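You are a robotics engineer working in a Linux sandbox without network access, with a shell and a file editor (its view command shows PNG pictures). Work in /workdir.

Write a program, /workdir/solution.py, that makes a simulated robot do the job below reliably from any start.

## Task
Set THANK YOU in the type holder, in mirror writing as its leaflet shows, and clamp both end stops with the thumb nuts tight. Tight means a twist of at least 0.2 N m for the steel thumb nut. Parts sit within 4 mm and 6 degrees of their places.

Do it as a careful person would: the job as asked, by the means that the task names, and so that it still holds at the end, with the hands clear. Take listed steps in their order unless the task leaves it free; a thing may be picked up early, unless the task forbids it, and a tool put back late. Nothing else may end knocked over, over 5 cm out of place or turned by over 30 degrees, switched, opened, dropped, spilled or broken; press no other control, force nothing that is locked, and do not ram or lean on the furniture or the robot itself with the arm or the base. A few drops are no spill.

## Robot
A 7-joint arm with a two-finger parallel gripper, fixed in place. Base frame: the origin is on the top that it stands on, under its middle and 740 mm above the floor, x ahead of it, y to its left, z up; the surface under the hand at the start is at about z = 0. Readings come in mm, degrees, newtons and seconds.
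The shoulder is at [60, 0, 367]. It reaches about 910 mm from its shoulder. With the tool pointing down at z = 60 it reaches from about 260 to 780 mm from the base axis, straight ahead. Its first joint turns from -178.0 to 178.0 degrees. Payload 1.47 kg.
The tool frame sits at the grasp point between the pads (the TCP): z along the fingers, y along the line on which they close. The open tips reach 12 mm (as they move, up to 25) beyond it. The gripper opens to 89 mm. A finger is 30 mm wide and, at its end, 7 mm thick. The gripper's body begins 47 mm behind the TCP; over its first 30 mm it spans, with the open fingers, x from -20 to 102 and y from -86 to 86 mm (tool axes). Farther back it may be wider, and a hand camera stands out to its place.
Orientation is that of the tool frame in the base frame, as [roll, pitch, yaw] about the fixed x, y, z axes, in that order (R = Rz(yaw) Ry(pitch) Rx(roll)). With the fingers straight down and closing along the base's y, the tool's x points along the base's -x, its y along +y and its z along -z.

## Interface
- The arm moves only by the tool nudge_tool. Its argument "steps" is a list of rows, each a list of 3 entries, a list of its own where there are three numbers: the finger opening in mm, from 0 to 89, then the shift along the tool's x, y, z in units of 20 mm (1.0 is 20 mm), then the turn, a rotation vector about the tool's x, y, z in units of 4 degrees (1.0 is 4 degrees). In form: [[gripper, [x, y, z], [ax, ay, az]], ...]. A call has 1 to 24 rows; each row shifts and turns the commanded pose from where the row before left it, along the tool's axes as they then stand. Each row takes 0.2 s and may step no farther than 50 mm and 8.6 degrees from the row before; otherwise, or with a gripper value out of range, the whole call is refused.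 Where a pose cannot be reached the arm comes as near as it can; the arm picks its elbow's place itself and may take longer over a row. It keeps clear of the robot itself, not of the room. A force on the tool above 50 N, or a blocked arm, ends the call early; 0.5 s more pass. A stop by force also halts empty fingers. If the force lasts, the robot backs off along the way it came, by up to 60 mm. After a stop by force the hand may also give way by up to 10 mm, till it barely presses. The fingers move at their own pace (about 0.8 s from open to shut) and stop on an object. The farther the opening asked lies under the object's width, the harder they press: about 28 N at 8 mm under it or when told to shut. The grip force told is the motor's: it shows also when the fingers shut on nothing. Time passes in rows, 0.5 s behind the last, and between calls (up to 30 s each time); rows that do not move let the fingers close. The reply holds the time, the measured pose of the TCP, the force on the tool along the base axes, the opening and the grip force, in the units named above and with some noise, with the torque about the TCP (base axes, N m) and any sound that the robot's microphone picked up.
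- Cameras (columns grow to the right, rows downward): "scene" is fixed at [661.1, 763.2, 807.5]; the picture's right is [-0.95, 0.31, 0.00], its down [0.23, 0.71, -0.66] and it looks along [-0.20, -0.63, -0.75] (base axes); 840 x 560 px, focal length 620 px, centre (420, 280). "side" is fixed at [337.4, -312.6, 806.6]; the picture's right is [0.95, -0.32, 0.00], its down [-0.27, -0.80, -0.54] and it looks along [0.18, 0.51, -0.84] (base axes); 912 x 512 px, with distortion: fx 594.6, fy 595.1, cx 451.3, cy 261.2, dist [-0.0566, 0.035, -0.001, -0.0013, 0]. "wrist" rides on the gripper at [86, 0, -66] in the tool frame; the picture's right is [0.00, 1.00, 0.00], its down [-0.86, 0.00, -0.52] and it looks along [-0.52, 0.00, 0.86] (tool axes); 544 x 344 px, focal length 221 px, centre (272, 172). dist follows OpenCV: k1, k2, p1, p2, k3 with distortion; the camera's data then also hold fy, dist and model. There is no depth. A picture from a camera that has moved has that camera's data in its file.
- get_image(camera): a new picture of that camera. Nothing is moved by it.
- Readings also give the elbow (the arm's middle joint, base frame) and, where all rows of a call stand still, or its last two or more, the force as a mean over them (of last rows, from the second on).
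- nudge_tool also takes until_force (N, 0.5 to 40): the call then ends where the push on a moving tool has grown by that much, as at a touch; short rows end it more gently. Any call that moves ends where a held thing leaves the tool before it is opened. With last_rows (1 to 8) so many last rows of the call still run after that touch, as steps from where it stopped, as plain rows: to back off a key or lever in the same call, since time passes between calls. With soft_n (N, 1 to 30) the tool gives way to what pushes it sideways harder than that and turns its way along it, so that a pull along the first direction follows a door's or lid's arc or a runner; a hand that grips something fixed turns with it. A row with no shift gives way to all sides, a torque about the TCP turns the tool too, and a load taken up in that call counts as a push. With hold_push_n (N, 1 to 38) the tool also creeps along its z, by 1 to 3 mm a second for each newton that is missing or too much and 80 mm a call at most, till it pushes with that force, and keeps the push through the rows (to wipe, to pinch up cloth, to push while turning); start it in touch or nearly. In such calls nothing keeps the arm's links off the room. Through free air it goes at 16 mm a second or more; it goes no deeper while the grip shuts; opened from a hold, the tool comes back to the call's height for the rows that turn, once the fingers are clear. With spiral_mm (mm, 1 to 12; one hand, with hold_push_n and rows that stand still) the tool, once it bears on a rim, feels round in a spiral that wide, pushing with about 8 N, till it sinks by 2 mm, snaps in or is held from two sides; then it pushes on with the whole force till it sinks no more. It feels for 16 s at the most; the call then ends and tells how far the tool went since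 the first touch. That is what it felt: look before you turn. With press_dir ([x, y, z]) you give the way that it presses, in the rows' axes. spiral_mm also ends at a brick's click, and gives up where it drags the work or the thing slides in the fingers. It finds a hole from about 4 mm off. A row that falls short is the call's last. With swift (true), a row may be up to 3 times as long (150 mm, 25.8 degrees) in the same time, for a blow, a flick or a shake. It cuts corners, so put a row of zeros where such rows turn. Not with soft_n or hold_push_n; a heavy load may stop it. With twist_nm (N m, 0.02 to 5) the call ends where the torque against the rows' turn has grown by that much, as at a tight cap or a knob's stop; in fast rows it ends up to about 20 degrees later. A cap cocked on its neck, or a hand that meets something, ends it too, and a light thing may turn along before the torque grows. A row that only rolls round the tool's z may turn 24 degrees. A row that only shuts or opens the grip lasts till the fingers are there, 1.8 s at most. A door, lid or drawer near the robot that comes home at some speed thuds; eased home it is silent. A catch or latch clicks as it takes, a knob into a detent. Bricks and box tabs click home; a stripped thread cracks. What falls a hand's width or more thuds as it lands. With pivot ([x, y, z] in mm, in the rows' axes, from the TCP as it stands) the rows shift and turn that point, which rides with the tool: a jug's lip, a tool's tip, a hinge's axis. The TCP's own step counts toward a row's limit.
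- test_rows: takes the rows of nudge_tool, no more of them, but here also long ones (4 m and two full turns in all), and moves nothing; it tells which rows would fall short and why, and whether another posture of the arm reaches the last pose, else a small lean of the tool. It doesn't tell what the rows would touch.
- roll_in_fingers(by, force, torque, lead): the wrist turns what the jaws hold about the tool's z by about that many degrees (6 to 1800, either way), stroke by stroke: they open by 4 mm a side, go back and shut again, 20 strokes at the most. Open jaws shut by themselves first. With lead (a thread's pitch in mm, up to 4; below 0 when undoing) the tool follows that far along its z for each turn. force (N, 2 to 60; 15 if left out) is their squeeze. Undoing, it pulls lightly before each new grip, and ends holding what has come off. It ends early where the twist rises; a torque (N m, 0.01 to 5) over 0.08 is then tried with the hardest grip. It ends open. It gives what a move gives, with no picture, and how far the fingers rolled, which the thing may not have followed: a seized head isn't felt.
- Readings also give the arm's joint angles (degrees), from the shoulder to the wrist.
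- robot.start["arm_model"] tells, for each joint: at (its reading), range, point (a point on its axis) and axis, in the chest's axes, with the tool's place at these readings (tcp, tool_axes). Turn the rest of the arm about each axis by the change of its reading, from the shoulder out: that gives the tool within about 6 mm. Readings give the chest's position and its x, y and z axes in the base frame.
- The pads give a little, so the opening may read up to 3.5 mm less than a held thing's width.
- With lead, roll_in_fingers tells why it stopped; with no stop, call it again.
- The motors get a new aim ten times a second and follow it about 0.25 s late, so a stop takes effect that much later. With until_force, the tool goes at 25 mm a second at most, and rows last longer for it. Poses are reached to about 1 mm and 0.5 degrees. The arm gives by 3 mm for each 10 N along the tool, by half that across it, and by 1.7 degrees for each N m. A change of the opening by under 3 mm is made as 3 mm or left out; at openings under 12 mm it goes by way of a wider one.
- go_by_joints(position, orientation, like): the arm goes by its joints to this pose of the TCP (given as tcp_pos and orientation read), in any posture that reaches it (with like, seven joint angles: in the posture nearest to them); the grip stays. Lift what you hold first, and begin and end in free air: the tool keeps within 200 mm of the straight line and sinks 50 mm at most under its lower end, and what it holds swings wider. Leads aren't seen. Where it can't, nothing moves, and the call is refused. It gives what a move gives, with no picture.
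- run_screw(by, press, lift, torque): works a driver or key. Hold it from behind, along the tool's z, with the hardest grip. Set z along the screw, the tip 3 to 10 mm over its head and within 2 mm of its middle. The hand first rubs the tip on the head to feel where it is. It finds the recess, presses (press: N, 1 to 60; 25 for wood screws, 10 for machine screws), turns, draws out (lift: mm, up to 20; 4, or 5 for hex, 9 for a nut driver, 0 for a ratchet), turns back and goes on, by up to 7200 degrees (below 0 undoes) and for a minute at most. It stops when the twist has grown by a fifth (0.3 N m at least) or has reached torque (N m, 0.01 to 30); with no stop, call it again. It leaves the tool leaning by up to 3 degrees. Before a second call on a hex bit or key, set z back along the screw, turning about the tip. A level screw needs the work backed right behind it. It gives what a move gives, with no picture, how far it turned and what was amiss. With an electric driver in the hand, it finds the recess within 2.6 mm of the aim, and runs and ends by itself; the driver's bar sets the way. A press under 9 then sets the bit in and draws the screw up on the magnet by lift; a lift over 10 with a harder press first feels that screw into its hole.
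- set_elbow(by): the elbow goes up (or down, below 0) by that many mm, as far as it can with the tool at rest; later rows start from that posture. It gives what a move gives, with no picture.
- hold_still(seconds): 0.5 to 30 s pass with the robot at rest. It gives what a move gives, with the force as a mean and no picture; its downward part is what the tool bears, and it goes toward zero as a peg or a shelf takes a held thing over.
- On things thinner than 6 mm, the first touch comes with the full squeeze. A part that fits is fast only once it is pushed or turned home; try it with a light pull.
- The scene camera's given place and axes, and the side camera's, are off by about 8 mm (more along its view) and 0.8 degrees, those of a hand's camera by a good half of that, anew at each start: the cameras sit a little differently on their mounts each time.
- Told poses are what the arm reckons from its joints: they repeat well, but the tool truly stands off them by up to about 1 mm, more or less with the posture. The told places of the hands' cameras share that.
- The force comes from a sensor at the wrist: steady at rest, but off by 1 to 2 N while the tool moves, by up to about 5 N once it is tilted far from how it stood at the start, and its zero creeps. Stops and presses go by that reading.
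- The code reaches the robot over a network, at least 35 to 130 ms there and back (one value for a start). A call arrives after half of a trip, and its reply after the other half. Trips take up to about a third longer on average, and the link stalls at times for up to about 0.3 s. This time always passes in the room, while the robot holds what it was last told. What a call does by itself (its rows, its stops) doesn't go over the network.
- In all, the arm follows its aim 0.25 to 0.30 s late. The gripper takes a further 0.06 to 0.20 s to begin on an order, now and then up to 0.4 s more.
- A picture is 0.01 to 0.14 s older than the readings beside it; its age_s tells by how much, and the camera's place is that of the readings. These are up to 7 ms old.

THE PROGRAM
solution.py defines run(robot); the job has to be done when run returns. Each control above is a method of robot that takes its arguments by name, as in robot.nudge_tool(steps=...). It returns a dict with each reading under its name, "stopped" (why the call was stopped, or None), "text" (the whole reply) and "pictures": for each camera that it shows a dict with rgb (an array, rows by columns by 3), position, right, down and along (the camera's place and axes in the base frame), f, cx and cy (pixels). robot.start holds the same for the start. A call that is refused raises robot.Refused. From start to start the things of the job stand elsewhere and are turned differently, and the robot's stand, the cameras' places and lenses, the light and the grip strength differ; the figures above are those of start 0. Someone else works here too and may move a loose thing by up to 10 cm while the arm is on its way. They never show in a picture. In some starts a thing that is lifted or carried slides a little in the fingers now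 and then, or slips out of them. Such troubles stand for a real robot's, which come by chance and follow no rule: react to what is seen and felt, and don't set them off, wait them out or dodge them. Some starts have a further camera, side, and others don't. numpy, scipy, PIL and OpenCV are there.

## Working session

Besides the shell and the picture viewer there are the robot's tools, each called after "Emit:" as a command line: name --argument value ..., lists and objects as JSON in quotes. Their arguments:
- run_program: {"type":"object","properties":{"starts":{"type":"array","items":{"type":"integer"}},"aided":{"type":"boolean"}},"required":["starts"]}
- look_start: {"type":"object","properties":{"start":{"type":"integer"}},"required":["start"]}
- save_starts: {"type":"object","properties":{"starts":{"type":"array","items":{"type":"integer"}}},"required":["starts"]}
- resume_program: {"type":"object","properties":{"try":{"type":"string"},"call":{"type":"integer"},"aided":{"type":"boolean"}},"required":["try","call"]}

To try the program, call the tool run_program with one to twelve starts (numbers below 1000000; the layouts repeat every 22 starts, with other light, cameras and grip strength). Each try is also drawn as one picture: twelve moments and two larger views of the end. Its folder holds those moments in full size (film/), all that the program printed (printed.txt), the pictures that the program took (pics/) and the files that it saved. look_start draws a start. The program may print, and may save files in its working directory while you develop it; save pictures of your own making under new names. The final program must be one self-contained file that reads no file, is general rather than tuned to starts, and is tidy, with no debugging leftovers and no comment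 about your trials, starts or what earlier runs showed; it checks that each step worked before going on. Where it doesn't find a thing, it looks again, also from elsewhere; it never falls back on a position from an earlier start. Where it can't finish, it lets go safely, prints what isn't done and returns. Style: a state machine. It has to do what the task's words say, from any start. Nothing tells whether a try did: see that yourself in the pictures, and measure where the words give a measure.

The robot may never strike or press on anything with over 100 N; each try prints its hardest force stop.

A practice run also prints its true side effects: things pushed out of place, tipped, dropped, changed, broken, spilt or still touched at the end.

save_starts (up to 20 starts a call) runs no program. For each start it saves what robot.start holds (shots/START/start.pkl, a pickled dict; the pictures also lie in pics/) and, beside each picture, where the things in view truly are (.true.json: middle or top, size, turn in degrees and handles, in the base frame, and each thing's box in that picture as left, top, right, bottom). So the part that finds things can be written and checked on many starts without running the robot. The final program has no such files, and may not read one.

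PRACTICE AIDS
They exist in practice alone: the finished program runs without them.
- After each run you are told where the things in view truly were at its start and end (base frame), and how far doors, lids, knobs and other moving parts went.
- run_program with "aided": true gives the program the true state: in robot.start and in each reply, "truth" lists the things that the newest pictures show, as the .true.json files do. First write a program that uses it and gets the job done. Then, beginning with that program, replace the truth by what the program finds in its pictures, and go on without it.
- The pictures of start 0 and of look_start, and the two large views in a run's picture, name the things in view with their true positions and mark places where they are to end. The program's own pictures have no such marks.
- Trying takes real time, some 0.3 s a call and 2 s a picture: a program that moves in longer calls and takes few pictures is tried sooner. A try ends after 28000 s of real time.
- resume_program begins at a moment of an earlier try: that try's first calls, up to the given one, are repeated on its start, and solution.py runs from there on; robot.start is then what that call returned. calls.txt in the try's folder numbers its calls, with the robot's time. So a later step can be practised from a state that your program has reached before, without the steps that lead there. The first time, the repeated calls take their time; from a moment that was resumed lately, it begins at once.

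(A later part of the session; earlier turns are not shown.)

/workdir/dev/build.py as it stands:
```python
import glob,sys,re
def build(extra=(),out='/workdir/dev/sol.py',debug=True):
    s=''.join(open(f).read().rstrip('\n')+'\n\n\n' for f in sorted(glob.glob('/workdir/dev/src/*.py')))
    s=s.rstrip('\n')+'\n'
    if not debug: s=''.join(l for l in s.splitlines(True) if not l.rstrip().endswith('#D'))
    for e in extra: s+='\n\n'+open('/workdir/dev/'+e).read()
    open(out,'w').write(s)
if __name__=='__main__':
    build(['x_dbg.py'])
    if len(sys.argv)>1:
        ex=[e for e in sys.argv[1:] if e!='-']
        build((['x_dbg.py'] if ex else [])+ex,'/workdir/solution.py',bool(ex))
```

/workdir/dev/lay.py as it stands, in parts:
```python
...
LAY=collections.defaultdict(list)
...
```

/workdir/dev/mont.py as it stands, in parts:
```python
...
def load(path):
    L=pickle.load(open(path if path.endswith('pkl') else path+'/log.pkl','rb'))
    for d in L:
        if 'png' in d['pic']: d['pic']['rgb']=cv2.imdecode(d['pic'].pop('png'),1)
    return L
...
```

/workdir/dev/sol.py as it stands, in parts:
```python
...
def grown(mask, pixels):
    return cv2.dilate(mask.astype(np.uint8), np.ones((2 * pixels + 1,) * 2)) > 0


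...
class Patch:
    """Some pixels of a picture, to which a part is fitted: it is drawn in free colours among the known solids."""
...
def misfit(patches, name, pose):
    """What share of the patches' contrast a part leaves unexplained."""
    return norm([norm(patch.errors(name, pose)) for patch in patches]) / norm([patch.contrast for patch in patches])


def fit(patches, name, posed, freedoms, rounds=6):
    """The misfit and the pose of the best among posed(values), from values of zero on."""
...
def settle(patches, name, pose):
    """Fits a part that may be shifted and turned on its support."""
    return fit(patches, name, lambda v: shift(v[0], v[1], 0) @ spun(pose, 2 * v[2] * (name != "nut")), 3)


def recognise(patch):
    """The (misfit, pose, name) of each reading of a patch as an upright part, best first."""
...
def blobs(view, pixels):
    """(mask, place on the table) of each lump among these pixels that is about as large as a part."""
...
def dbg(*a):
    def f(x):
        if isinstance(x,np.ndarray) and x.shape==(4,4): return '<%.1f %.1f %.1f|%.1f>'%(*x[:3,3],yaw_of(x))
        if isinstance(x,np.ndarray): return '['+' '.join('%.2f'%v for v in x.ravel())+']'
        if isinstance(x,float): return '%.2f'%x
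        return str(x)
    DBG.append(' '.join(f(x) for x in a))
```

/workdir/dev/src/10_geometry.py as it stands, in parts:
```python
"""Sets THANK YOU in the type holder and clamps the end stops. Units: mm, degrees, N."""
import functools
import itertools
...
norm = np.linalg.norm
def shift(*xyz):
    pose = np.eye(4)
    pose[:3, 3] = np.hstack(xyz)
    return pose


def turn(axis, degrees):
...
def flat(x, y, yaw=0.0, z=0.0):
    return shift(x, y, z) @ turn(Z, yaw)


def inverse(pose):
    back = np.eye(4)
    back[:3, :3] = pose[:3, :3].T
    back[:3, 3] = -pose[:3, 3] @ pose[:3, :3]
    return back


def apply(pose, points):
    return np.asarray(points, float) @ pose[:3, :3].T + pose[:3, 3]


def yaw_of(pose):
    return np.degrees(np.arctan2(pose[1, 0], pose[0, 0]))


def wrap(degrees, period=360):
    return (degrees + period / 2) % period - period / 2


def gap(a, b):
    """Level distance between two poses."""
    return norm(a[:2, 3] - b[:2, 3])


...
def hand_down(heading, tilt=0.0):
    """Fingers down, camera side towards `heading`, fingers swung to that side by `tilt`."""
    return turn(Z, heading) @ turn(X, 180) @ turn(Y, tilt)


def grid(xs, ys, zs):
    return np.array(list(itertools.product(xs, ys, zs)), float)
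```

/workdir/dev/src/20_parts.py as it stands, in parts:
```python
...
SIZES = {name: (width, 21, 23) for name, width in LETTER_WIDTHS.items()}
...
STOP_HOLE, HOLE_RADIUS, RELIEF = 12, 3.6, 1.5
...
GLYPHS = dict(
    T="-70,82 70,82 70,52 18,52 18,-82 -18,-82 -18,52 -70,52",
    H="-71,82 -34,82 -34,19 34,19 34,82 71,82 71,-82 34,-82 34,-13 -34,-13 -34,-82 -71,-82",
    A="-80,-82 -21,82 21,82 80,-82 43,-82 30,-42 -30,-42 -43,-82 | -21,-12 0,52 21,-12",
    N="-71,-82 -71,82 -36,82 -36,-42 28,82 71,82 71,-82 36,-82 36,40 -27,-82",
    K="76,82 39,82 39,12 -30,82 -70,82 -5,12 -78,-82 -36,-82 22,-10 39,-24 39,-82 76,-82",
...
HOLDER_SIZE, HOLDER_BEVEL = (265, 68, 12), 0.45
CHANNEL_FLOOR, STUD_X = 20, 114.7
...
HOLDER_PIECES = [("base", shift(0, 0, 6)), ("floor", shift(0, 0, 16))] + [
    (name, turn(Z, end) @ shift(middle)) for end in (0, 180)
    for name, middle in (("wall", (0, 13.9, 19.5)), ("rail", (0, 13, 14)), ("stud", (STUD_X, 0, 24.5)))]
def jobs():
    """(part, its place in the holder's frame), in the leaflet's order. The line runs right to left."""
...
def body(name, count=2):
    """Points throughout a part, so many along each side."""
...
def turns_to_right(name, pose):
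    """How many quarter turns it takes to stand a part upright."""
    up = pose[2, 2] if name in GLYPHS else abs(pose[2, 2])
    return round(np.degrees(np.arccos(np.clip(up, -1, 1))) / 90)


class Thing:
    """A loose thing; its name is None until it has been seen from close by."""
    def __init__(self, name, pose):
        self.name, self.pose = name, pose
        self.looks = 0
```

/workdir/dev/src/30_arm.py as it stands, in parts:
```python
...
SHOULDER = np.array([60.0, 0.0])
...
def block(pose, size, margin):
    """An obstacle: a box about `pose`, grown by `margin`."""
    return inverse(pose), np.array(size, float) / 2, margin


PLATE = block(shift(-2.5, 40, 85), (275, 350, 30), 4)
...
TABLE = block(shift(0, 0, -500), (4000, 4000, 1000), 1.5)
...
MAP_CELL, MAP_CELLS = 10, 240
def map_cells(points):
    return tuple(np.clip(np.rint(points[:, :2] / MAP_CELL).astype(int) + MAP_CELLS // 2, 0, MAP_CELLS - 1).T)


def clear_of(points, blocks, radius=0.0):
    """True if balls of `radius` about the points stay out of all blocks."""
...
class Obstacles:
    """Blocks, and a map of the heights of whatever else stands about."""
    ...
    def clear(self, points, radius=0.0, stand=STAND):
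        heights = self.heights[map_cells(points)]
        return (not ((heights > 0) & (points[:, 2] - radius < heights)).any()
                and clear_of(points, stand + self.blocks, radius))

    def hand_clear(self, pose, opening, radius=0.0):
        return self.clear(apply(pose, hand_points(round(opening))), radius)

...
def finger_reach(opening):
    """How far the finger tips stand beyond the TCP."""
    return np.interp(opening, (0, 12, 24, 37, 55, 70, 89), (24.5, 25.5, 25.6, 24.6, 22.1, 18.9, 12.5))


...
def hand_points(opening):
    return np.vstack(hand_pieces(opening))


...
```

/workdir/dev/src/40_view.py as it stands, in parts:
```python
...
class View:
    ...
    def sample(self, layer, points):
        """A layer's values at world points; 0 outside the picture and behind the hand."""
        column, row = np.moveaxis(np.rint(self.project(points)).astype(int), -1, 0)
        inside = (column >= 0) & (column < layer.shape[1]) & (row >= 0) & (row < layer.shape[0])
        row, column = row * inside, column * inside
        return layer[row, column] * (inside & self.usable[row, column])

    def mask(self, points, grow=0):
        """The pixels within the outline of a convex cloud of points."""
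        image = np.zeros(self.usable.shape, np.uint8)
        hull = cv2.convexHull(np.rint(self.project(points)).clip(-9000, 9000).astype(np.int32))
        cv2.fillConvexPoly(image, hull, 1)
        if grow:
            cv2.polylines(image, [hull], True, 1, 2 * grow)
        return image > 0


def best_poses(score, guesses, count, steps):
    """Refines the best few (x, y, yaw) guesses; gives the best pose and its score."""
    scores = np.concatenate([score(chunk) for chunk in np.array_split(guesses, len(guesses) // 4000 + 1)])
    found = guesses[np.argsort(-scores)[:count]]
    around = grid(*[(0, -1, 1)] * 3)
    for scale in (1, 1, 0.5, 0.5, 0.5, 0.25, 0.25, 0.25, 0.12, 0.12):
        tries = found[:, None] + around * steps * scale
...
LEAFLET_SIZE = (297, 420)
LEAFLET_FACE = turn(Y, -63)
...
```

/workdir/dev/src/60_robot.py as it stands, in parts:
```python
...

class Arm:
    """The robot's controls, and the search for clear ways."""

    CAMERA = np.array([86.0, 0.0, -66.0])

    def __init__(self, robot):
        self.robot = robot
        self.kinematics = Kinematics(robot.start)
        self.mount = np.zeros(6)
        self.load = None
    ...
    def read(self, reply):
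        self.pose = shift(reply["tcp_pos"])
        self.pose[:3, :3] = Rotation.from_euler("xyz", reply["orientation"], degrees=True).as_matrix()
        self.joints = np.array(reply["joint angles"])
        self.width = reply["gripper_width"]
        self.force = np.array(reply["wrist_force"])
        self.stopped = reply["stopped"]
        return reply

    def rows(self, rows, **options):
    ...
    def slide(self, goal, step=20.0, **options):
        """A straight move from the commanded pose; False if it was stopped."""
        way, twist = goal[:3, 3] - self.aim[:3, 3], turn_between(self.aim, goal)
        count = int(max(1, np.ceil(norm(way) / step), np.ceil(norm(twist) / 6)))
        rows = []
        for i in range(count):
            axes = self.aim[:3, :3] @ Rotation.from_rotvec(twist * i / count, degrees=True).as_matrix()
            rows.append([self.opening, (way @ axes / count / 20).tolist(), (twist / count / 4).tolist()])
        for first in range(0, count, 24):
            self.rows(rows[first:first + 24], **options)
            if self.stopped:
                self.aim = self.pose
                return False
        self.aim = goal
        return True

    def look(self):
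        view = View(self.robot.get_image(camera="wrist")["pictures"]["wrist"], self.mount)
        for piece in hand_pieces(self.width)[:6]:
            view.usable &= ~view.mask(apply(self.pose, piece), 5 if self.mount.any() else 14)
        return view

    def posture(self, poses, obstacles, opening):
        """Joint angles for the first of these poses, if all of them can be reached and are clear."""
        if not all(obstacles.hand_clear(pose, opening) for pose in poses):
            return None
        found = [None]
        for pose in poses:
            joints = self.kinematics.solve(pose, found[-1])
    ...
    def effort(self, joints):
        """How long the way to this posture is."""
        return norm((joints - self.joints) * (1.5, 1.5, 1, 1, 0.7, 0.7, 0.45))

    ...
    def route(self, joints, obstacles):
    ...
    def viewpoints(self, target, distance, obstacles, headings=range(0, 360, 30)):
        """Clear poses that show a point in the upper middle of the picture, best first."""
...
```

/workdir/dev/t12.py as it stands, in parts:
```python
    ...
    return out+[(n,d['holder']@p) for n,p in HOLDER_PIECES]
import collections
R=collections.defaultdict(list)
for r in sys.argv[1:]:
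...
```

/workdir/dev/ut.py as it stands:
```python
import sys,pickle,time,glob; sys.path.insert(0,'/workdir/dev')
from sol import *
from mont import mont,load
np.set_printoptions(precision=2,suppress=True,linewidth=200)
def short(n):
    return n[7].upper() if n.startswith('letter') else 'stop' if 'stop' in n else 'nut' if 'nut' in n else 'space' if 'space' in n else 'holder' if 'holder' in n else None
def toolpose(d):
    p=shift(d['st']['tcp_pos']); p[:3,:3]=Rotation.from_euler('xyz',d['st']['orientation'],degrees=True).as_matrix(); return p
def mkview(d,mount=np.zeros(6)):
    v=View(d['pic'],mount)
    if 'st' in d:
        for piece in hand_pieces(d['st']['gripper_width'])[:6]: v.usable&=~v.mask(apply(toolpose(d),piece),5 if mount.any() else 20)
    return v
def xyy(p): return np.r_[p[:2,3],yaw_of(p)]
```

```bash
cd /workdir; python3 - <<'E'
def sub(p,a,b,cnt=1):
    s=open(p).read(); assert a in s,(p,a[:60]); open(p,'w').write(s.replace(a,b) if cnt==0 else s.replace(a,b,cnt))
p='dev/src/60_robot.py'
sub(p,'''class Arm:
''','''class Slipped(Exception):
    """What the fingers held is gone."""


class Arm:
''')
sub(p,'''        self.force = np.array(reply["wrist_force"])
        self.stopped = reply["stopped"]
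        return reply
''','''        self.twist = reply["ft_torque"][2]
        self.force = np.array(reply["wrist_force"])  #D
        self.stopped = reply["stopped"]
        if self.stopped:
            self.aim = self.pose
        if self.load is not None and (self.width < 8 or "left the tool" in (self.stopped or "")):
            self.load, self.aim = None, self.pose
            raise Slipped
''')
sub(p,'''            if self.stopped:
                self.aim = self.pose
                return False
        self.aim = goal
        return True
''','''            if self.stopped:
                return False
        self.aim = goal
        return True

    def roll(self, degrees, step=24, sink=0.0, **options):
        """Turns the hand about its own axis, sinking so many mm a row; False if it was stopped."""
        count = int(np.ceil(abs(degrees) / step))
        if count:
            self.rows([[self.opening, [0, 0, sink / 20], [0, 0, degrees / count / 4]]] * count, **options)
            self.aim = self.pose
        return not (count and self.stopped)

    def feel_in(self):
        """Lets what bears on a rim feel its way round until it sinks in."""
        self.rows([[self.opening, [0, 0, 0], [0, 0, 0]]] * 4, hold_push_n=6, spiral_mm=3)
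        self.aim = self.pose
''')
sub(p,'''            view.usable &= ~view.mask(apply(self.pose, piece), 5 if self.mount.any() else 14)''','''            view.usable &= ~view.mask(apply(self.pose, piece), 5 if self.mount.any() else 18)''')
E
cat > dev/src/55_fallen.py <<'E'
def lying(name, pose):
    """The pose tipped onto the nearest face, on the table."""
    axis = 2 if name == "nut" else abs(pose[2, :3]).argmax()
    up = pose[:3, axis] * np.sign(pose[2, axis])
    level = shift(pose[:2, 3], SIZES[name][axis] / 2)
    level[:3, :3] = Rotation.align_vectors([Z], [up])[0].as_matrix() @ pose[:3, :3]
    return level


def tumbled(pose, values):
    """The pose shifted, and turned about its middle, by six values."""
    moved = shift(pose[:3, 3] + values[:3])
    moved[:3, :3] = Rotation.from_rotvec(4 * values[3:], degrees=True).as_matrix() @ pose[:3, :3]
    return moved


def turned_over(pose, rotations):
    for rotation in rotations.as_matrix():
        other = pose.copy()
        other[:3, :3] = pose[:3, :3] @ rotation
        yield other


def locate(patches, name, spot):
    """The misfit and the pose of a part that lies near a point, any way up."""
    def best(poses, count):
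        return sorted(poses, key=lambda pose: misfit(patches, name, pose))[:count]

    def refined(poses, rounds):
        found = [fit(patches, name, functools.partial(tumbled, pose), 6, rounds) for pose in poses]
        return sorted(found, key=lambda entry: entry[0])

    orientations = Rotation.random(60 if name == "nut" else 240, random_state=1)
    found = refined(best(turned_over(shift(spot), orientations), 3), 4)
    found += refined(best(turned_over(shift(found[0][1][:3, 3]), orientations), 5), 6)
    pose = min(found, key=lambda entry: entry[0])[1]
    score, pose = refined(best(turned_over(pose, Rotation.create_group("O")), 5), 8)[0]
    level_score, level = settle(patches, name, lying(name, pose))
    if level_score < 1.12 * score:
        score, pose = level_score, level
    return score, pose @ turn(X, 180 * (name not in GLYPHS and pose[2, 2] < 0))


def has_slid(before, after, pixels):
    """True if the edges within these pixels have moved between two pictures from the hand."""
    first, second = (np.sqrt(norm(cv2.Sobel(cv2.GaussianBlur(np.sqrt(view.rgb), (0, 0), 0.8), cv2.CV_32F, 0, 1), axis=2))
                     for view in (before, after))
    rows, columns = np.nonzero(pixels & before.usable)
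    match = {by: np.corrcoef(first[rows, columns], second[rows + by, columns])[0, 1] for by in range(-15, 16)}
    moved = max(match, key=match.get)
    dbg('  slide', moved, match[moved])  #D
    return abs(moved) > 1 or match[moved] < 0.5
E
cat > dev/src/65_room.py <<'E'
# ---------------------------------------------------------------- what is known of the table

GOOD_FIT = dict.fromkeys(GLYPHS, 0.42) | dict(space=0.36, stop=0.6, nut=0.6)
FAIR_FIT = 0.8


class Room:
    def __init__(self):
        self.leaflet = None
        self.holder = None
        self.things = []
        self.built = []
        self.heights = np.zeros((MAP_CELLS, MAP_CELLS), np.float32)

    def fixed(self):
        """(name, pose) of the holder's pieces and of what has been set in it."""
        return [] if self.holder is None else [(name, self.holder @ at) for name, at in HOLDER_PIECES + self.built]

    def solids(self, but=None, holder=True):
        """(name, pose) of all that is known in detail, except for what stands at the pose `but`."""
        known = (self.fixed() if holder else []) + [(thing.name, thing.pose) for thing in self.things if thing.name]
        return [(name, pose) for name, pose in known if but is None or norm((pose - but)[:3, 3]) > 6]

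    def obstacles(self, but=None, holder=True):
        length, width = LEAFLET_SIZE
        blocks = [block(self.leaflet @ LEAFLET_FACE @ shift(length / 2, 0, -15), (length, width, 30), 10),
                  block(self.leaflet @ shift(700, 0, 500), (1000, 4000, 2000), 5)]
        blocks += [block(flat(*thing.pose[:2, 3]), (0, 0, 10), 20) for thing in self.things if thing.name is None]
        blocks += [block(pose, SIZES[name], 2) for name, pose in self.solids(but, holder)]
        return Obstacles(blocks, self.heights)

    def map_clutter(self, views):
        """Bounds the height of all large things without a model: there is nothing where bare table shows through."""
        axis = (np.arange(MAP_CELLS) - MAP_CELLS // 2) * MAP_CELL
        cells = grid(axis, axis, (0,))
        heights = np.full(len(cells), 280, np.float32)
        for level in (200, 150, 110, 80, 55, 30, 0):
            heights[sum(view.sample(view.table, cells + level * Z) for view in views) > 0] = level
        known = ((self.holder, (170, 70)), (self.leaflet @ shift(50, 0, 0), (100, 240)), (shift(0, 40, 0), (190, 225)))
        for pose, half in known:
            heights[(abs(apply(inverse(pose), cells)[:, :2]) < half).all(1)] = 0
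        self.heights = cv2.morphologyEx(heights.reshape(MAP_CELLS, -1), cv2.MORPH_OPEN, np.ones((7, 7)))

    def measure(self, view, name, pose):
        """The misfit and the pose of a part that should stand about at `pose`."""
        pixels = view.mask(apply(pose, body(name)), 5)
        if (pixels & view.usable).sum() < 200:
            return np.inf, pose
        return settle([Patch(view, pixels, self.solids(but=pose))], name, pose)

    def forget_gone(self, view):
        """Strikes off the things in whose place the picture shows bare table."""
        probes = grid((-3, 3), (-3, 3), (0, 5))
        self.things = [thing for thing in self.things if not view.sample(view.table, thing.pose[:3, 3] + probes).all()]

    def notice(self, view):
        """Brings the list of upright loose things up to date with a picture."""
        self.forget_gone(view)
        holder = view.covered(self.fixed(), 3)
        for blob, spot in blobs(view, ~view.table & ~holder):
            halo = grown(blob, 2)
            if (norm(spot[:2] - SHOULDER) > 900 or self.heights[map_cells(spot[None])] > 0
                    or (halo & ~view.usable).any() or halo[[0, -1]].any() or halo[:, [0, -1]].any()):
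                continue
            there = [thing for thing in self.things if view.sample(halo, thing.pose[:3, 3])]
            distance = norm(spot - view.place)
            plain = distance < 250 and view.place[2] > 0.62 * distance
            if plain and not any(thing.name for thing in there) and self.read(view, blob, there):
                continue
            if not there and (view.brass[blob].mean() > 0.5 or not (halo & holder).any()):
                self.things.append(Thing(None, shift(spot)))

    def read(self, view, blob, there):
        """Lists the part that a blob shows, in place of what was thought to be there; False if it isn't plain."""
        readings = recognise(Patch(view, grown(blob, 4), self.solids()))
        score, pose, name = readings[0]
        rival = min(entry[0] for entry in readings if entry[2] != name)
        dbg('    read', name, pose, score, rival)  #D
        if score > GOOD_FIT[name] or rival < 1.15 * score:
            return False
        self.things = [thing for thing in self.things if thing not in there and gap(thing.pose, pose) > 13
                       and not (thing.name == name and name in GLYPHS)] + [Thing(name, pose)]
        return True

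    def strays(self, view, name):
        """The pixels of lumps that nothing known accounts for, and whose colour suits the part."""
        solids = self.solids()
        parts = view.covered([solid for solid in solids if solid[0] in (*GLYPHS, "space", "stop", "nut")], 3)
        line = view.covered([solid for solid in solids if solid[0] in (*GLYPHS, "space")], -2)
        odd = np.where(view.covered(self.fixed(), 2), view.brass | view.black, ~view.table) & ~parts
        odd |= line & (view.grey if name == "nut" else view.black & ~grown(view.brass, 4))
        found = np.zeros_like(odd)
        for blob, _ in blobs(view, odd):
            if (view.brass[blob].mean() > 0.2) == (name not in ("stop", "nut")):
                found |= blob
        return found

    def find_stray(self, views, name, near, reach):
        """The point within reach at which most pictures show a stray part, or None."""
        across = np.arange(-reach, reach, 2 + reach / 100)
        points = grid(across + near[0], across + near[1], (7, 12, 18, 25, 32, 40, 50))
        points = points[self.heights[map_cells(points)] == 0]
        votes = sum(view.sample(cv2.GaussianBlur(self.strays(view, name).astype(np.float32), (0, 0),
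                                                 6 * view.focal / view.place[2]), points) for view in views)
        dbg('  stray', points[votes.argmax()], votes.max())  #D
        return points[votes.argmax()] if votes.max() > 0.55 else None

    def examine(self, views, name, spot):
        """The misfit and the pose of a part that lies near a point, any way up."""
        radius = norm(SIZES[name]) / 2 + 4
        ball = spot + radius * Rotation.create_group("I").apply((0.36, 0.48, 0.8))
        masks = [(view, view.mask(ball)) for view in views]
        patches = [Patch(view, mask, self.solids()) for view, mask in masks if (mask & view.usable).sum() > 300]
        return locate(patches, name, spot) if patches else (np.inf, None)
E
cat > dev/src/70_plans.py <<'E'
# ---------------------------------------------------------------- grasps and places

APPROACH = 50
TIP = finger_reach(21)
TILTS = (0, 15, -15, 25, -25, 35, -35, 45, 55)
TWO_WAY = ("N", "O", "space")

# A way to take a part: the tool's pose in the part's frame, the opening and the joints for the approach,
# and the hand's tilt at which the part stands level on the table again.
Grasp = collections.namedtuple("Grasp", "tool opening joints lean")


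def backed_off(pose, by):
    return pose @ shift(0, 0, -by)


def lifted(pose, by):
    return shift(0, 0, by) @ pose


def approach(pose):
    return [backed_off(pose, by) for by in (APPROACH, 25, 12, 0)]


def setting_grasps(name):
    """Tool poses, in the part's frame, with which it can be set into the holder."""
    width, _, height = SIZES[name]
    if name == "nut":
        return [shift(0, 0, 3 + TIP - height / 2) @ hand_down(heading) for heading in range(0, 360, 30)]
    if name == "stop":
        return [shift(STOP_HOLE - 3, 0, 6.2 + TIP - height / 2) @ hand_down(heading) for heading in (0, 180)]
    # The fingers are wider than a type; they stand out only on the side where the line is still open.
    grasps = [shift(width / 2 - 16.5, 0, 10.2 + TIP - height / 2) @ hand_down(heading) for heading in (0, 180)]
    return grasps + [turn(Z, 180) @ grasp for grasp in grasps if name in TWO_WAY]


def hover_height(name, place):
    """How far above its place a part is clear of all that is in the holder."""
    return 50 - (place[2, 3] - SIZES[name][2] / 2)


def width_across(name, tool):
    return np.ptp(body(name) @ tool[:3, 1])


def on_table(name, tool, lean):
    """The pose of a part so held, standing on the table at the origin under a hand of this tilt."""
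    pose = hand_down(0, lean) @ inverse(tool)
    return shift(-pose[:2, 3], -apply(pose, body(name))[:, 2].min()) @ pose


def release_tilt(lean):
    """The nearest tilt that the table leaves room for; the part tips the rest of the way by itself."""
    return np.clip(lean, min(TILTS), max(TILTS))


def hand_frames(thing):
    """(cost, tool pose at the part's middle in its frame) for all ways in which the fingers might close on it."""
    nut = thing.name == "nut"
    axes = [apply(turn(Z, angle), X) for angle in range(0, 360, 15)] if nut else [X, -X, Y, -Y, Z, -Z]
    for axis, skew in itertools.product(axes, (0,) if nut else (0, 15, -15, 28, -28)):
        across = apply(turn(Z, skew), thing.pose[:3, :3] @ axis)
        if abs(across[2]) > 0.65:
            continue
        down = (across[2] * across - Z) / np.sqrt(1 - across[2] ** 2)
        frame = np.eye(4)
        frame[:3, :3] = thing.pose[:3, :3].T @ np.c_[np.cross(across, down), across, down]
        for tilt in TILTS:
            cost = abs(tilt) + 2 * abs(skew) + 100 * abs(across[2]) + max(width_across(thing.name, frame) - 30, 0)
            yield cost, frame @ turn(Y, tilt)


def leans(name, tool):
    """(cost, tilt of the hand) for each face on which a part so held can be put down."""
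    for up in (Z, -Z) if name == "nut" else (X, -X, Y, -Y, Z, -Z):
        x, y, z = up @ tool[:3, :3]
        lean = np.degrees(np.arctan2(x, -z))
        short = abs(lean - release_tilt(lean))
        if abs(y) < 0.25 and short < 22:
            yield 400 * turns_to_right(name, hand_down(0, lean) @ inverse(tool)) + 0.3 * abs(lean) + 3 * short, lean


class Planner:
    def __init__(self, arm, room):
        self.arm, self.room = arm, room

    def seats(self, name, place, tool, holder=None):
        """(pose of the part, joints above it) for each way to set a part so held into its place."""
        holder = self.room.holder if holder is None else holder
        obstacles = self.room.obstacles(holder=False)
        spins = (180 * (name in TWO_WAY and tool[0, 3] > 0),)
        for spin in (-yaw_of(tool), 180 - yaw_of(tool)) if name == "nut" else spins:
            seat = place @ turn(Z, spin)
            hand = holder @ seat @ tool
            sweep = range(0, 360, 15) if name == "nut" else ()
            if all(obstacles.hand_clear(hand @ turn(Z, angle), 37) for angle in sweep):
                joints = self.arm.posture([lifted(hand, hover_height(name, place)), hand], obstacles, 32)
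                if joints is not None:
                    yield seat, joints

    def workable(self, holder):
        """True if all the rest can be set with the holder standing so."""
        return all(any(any(self.seats(name, place, tool, holder)) for tool in setting_grasps(name)[:2])
                   for name, place in list(jobs())[len(self.room.built):][::-1])

    def reach_for(self, thing, tool, obstacles, lean=0):
        """The grasp with this tool pose, if the hand can come in to it and shut."""
        width, hand = width_across(thing.name, tool), thing.pose @ tool
        if obstacles.hand_clear(hand, width):
            for opening in (width + 16, width + 10, width + 6):
                joints = self.arm.posture(approach(hand), obstacles, opening)
                if joints is not None:
                    return Grasp(tool, opening, joints, lean)
        return None

    def direct_grasps(self, thing, place):
        """Grasps that take the part straight into the holder, best first."""
        obstacles, found = self.room.obstacles(but=thing.pose), []
        for tool in setting_grasps(thing.name) if thing.standing() else ():
            grasp = self.reach_for(thing, tool, obstacles)
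            seat = grasp and next(self.seats(thing.name, place, tool), None)
            if seat:
                wrists = np.array([grasp.joints[6], seat[1][6]])
                cost = 0.3 * self.arm.effort(grasp.joints) + 4 * np.maximum(abs(wrists) - 120, 0).sum()
                # With the camera on a stop's outer side the holder's end is in the picture.
                found.append((cost - 5 * grasp.opening - 200 * (thing.name == "stop") * tool[0, 0], grasp))
        return [grasp for _, grasp in sorted(found, key=lambda entry: entry[0])]

    def fetching_grasps(self, thing):
        """Any grasps, also with a leaning hand, that can bring the part to a better spot or right it; best first."""
        name, obstacles = thing.name, self.room.obstacles(but=thing.pose)
        asides = (0, 4, -4, 9, -9) + (18, -18, 26, -26) * (name == "stop")
        options = [(cost + more + 2 * abs(aside), frame @ shift(aside, 0, 0), lean)
                   for cost, frame in hand_frames(thing) for more, lean in leans(name, frame) for aside in asides]
        for _, frame, lean in sorted(options, key=lambda entry: entry[0]):
            for depth in (8, 5.5, 3.5, 1.5, -0.5, -2.5):
                tool = frame @ shift(0, 0, depth - TIP)
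                x, _, z = apply(inverse(tool), body(name, 7)).T
                if ((abs(x) < 15) & (z < TIP)).mean() < 0.2:
                    break
                fingers = hand_points(round(width_across(name, tool)))
                put_down = on_table(name, tool, release_tilt(lean)) @ tool
                if clear_of(apply(put_down, fingers), [TABLE]) and obstacles.clear(apply(thing.pose @ tool, fingers)):
                    grasp = self.reach_for(thing, tool, obstacles, lean)
                    if grasp and grasp.joints[3] > 25 and abs(grasp.joints[6]) < 160:
                        yield grasp
                    break

    def free_spots(self, near, room_around):
        """Points of bare table that are well clear of everything, the nearest first."""
        obstacles = self.room.obstacles()
        spots = grid(np.arange(-200, 750, 25), np.arange(-650, 700, 25), (8,))
        out = norm(spots[:, :2] - SHOULDER, axis=1)
        spots = spots[(out > 280) & (out < 620)]
        around = grid(*[(-room_around, 0, room_around)] * 2, (0,))
        for spot in spots[np.argsort(norm(spots[:, :2] - near[:2, 3], axis=1))]:
            if obstacles.clear(spot[None], room_around, [PLATE]) and obstacles.clear(spot + around):
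                yield spot

    def set_downs(self, name, grasp, place):
        """(pose of the hand, joints above it) to put the held part on the table where it can be taken better."""
        obstacles, heading = self.room.obstacles(), yaw_of(self.arm.pose)
        level, released = (on_table(name, grasp.tool, lean) for lean in (grasp.lean, release_tilt(grasp.lean)))
        upright = turns_to_right(name, level) == 0
        spots = itertools.chain(*(itertools.islice(self.free_spots(self.arm.pose, room), 0, 120, 3) for room in (55, 38)))
        for spot in spots:
            for spin in (0, 30, -30, 60, -60, 90, -90, 135, -135, 180):
                there = flat(*spot[:2], heading + spin)
                hand = there @ released @ grasp.tool
                joints = self.arm.posture([lifted(hand, 35), *approach(hand)[::-1]], obstacles, self.arm.width + 10)
                if joints is not None and abs(joints[6]) < 150 and (
                        not upright or self.direct_grasps(Thing(name, there @ level), place)):
                    yield lifted(hand, 35), joints
                    break

    def pulls(self):
        """Ways to draw the holder by a stud to where it can be worked on: (tool pose, joints, pull), shortest first."""
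        holder, obstacles = self.room.holder, self.room.obstacles(holder=False)
        footprint = grid(np.linspace(-1, 1, 23) * HOLDER_SIZE[0] / 2, np.linspace(-1, 1, 6) * HOLDER_SIZE[1] / 2, (9,))
        options = []
        for end, length, angle in itertools.product((0, 180), range(15, 130, 12), range(0, 360, 20)):
            pull = apply(turn(Z, angle), length * X)
            # Drawn by one stud, the holder trails like a cart whose axle lies 175 mm from that stud.
            stages = [holder @ turn(Z, end) @ shift(STUD_X * X + share * pull)
                      @ turn(Z, np.degrees(np.arctan2(share * pull[1], 175 + share * pull[0])))
                      @ shift(-STUD_X * X) @ turn(Z, end) for share in (0.5, 1)]
            change = max(gap(stages[1], holder) / 50, abs(wrap(yaw_of(stages[1]) - yaw_of(holder))) / 30)
            options.append((change, end, apply(turn(Z, yaw_of(holder) + end), pull), stages))
        for _, end, pull, stages in sorted(options, key=lambda entry: entry[0]):
            if not all(obstacles.clear(apply(stage, footprint), 2) for stage in stages):
                continue
            if not all(self.workable(shift(sway, 0) @ stages[1]) for sway in ((0, 0), (5, 5), (5, -5), (-5, 5), (-5, -5))):
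                continue
            stud = apply(holder @ turn(Z, end), (STUD_X, 0, 24))
            for tilt, heading in itertools.product((0, -12, 12), range(0, 360, 30)):
                tool = shift(stud) @ hand_down(heading, tilt) @ shift(0, 0, -TIP)
                joints = self.arm.posture([*approach(tool), shift(pull) @ tool], obstacles, 20)
                if joints is not None and abs(joints[6]) < 140:
                    yield tool, joints, pull
                    break
E
python3 - <<'E'
def sub(p,a,b,cnt=1):
    s=open(p).read(); assert a in s,(p,a[:60]); open(p,'w').write(s.replace(a,b) if cnt==0 else s.replace(a,b,cnt))
sub('/workdir/dev/src/10_geometry.py','import functools','import collections\nimport functools')
sub('/workdir/dev/src/20_parts.py','''        self.looks = 0
''','''        self.looks = 0

    def standing(self):
        """True if it stands on the table the right way up."""
        up = self.pose[2, 2] if self.name in GLYPHS else abs(self.pose[2, 2])
        return up > 0.999 and abs(self.pose[2, 3] - SIZES[self.name][2] / 2) < 1
''')
sub('/workdir/dev/src/40_view.py','''        if grow:
            cv2.polylines(image, [hull], True, 1, 2 * grow)
        return image > 0
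''','''        if grow:
            cv2.polylines(image, [hull], True, int(grow > 0), 2 * abs(grow))
        return image > 0

    def covered(self, solids, grow):
        """The pixels that show any of these (name, pose)."""
        pixels = np.zeros_like(self.usable)
        for name, pose in solids:
            pixels |= self.mask(apply(pose, body(name, 3)), grow)
        return pixels
''')
E
cat > dev/t11.py <<'E'
from ut import *
from lay import LAY
LF=pickle.load(open('dev/leaf.pkl','rb'))
class Fake:
    Refused=KeyError
def setup(s):
    f=Fake(); f.start=pickle.load(open(f'shots/{s}/start.pkl','rb')); arm=Arm(f); arm.width=37; room=Room(); room.leaflet=LF[s]
    for t in LAY[s]:
        n=short(t['name'])
        if n=='holder': room.holder=flat(*t['centre'][:2],t['yaw'])
        elif n: room.things.append(Thing(n,flat(*t['centre'][:2],t['yaw'],SIZES[n][2]/2)))
    return arm,room,Planner(arm,room)
if __name__=='__main__':
  for s in eval(sys.argv[1]):
    t0=time.time(); arm,room,pl=setup(s); out=[]; h0=room.holder
    if not pl.workable(room.holder):
        p=next(pl.pulls(),None); out.append(f'PULL {None if p is None else (p[0][:3,3].round(),p[2].round())}')
        if p is not None:
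            end=0 if norm(apply(h0,STUD_X*X)[:2]-p[0][:2,3])<60 else 180; pull=apply(turn(Z,-yaw_of(h0)-end),p[2])
            room.holder=h0@turn(Z,end)@shift(STUD_X*X+pull)@turn(Z,np.degrees(np.arctan2(pull[1],175+pull[0])))@shift(-STUD_X*X)@turn(Z,end); out.append(str(xyy(inverse(h0)@room.holder).round()))
    for name,place in jobs():
        th=[t for t in room.things if t.name==name][0]
        if not arm.viewpoints(th.pose[:3,3],170,room.obstacles()): out.append(name+':noview')
        g=next(iter(pl.direct_grasps(th,place)),None)
        if not g:
            g=next(pl.fetching_grasps(th),None)
            if not g: out.append(f'{name}:NONE{th.pose[:2,3]}'); room.things.remove(th); continue
            tool=th.pose@g.tool; arm.pose=tool; room.things.remove(th); arm.width=width_across(name,g.tool); sd=next(pl.set_downs(name,g,place),None); room.things.append(th); arm.width=37
            out.append(f'{name}:t{np.degrees(np.arcsin(tool[2,0])):.0f}s{wrap(yaw_of(g.tool),90) if name!="nut" else 0:.0f}o{g.opening-width_across(name,g.tool):.0f}'+('' if sd else ' NOSPOT'))
        arm.width=g.opening; r=arm.route(g.joints,room.obstacles())
        if r is None: out.append(name+':NOROUTE')
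        arm.joints=g.joints; room.things.remove(th); arm.width=21
        se=[x for gg in setting_grasps(name)[:2] for x in pl.seats(name,place,gg)]
        if se:
            r=arm.route(se[0][1],room.obstacles())
            if r is None: out.append(name+':NOROUTE2')
            arm.joints=se[0][1]
        room.built.append((name,place)); arm.width=37
    print(s,' '.join(out),round(time.time()-t0),flush=True)
E
python3 dev/build.py; (python3 dev/t11.py "range(0,22,2)" > /tmp/a.txt 2>&1 &) ; python3 dev/t11.py "range(1,22,2)"; cat /tmp/a.txt
```

```text
1 T:t-35s0o16 stop:t15s0o16 stop:t-25s-15o16 nut:t-15s0o16 4
3 PULL (array([190., 235.,  50.]), array([27., -5.,  0.])) [ 6. 10.  8.] H:t0s0o16 Y:t15s0o16 stop:t-15s0o16 nut:t-25s0o16 5
5 PULL (array([272., -28.,  49.]), array([14., -6.,  0.])) [-7.  4.  4.] H:t-15s0o16 space:t-15s0o16 Y:t-25s0o16 3
7 Y:t-15s0o16 3
9 K:t0s0o16 2
11 PULL (array([270.,  -3.,  49.]), array([26., -7.,  0.])) [-12.   7.   8.] H:t-35s0o16 space:t-15s0o16 5
13 O:t-15s0o16 nut:t-15s0o16 3
15 O:t-25s0o16 2
17 A:t15s0o16 N:t-15s0o16 U:t25s0o16 3
19 H:t-25s0o6 A:t15s0o16 O:t-15s0o16 3
21 PULL None T:t0s0o10 NOSPOT H:t0s0o16 NOSPOT A:t0s0o16 NOSPOT N:t0s0o16 NOSPOT K:t0s0o16 NOSPOT K:NOROUTE space:t0s0o16 NOSPOT stop:t0s0o16 NOSPOT nut:t0s0o16 NOSPOT 101
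0 K:t-25s0o16 O:t-15s0o16 3
2 H:t-25s0o16 A:t-15s0o16 2
4  2
6 K:t-15s0o16 space:t-15s0o16 2
8 N:t-25s0o16 K:t-25s0o16 U:t25s0o10 3
10  2
12  2
14 H:t-15s0o16 2
16 N:t0s0o16 K:t15s0o16 Y:t15s0o16 2
18 O:t-15s0o16 stop:t-25s-15o16 3
20 H:t-25s0o16 Y:t0s0o16 stop:t0s0o16 2
```

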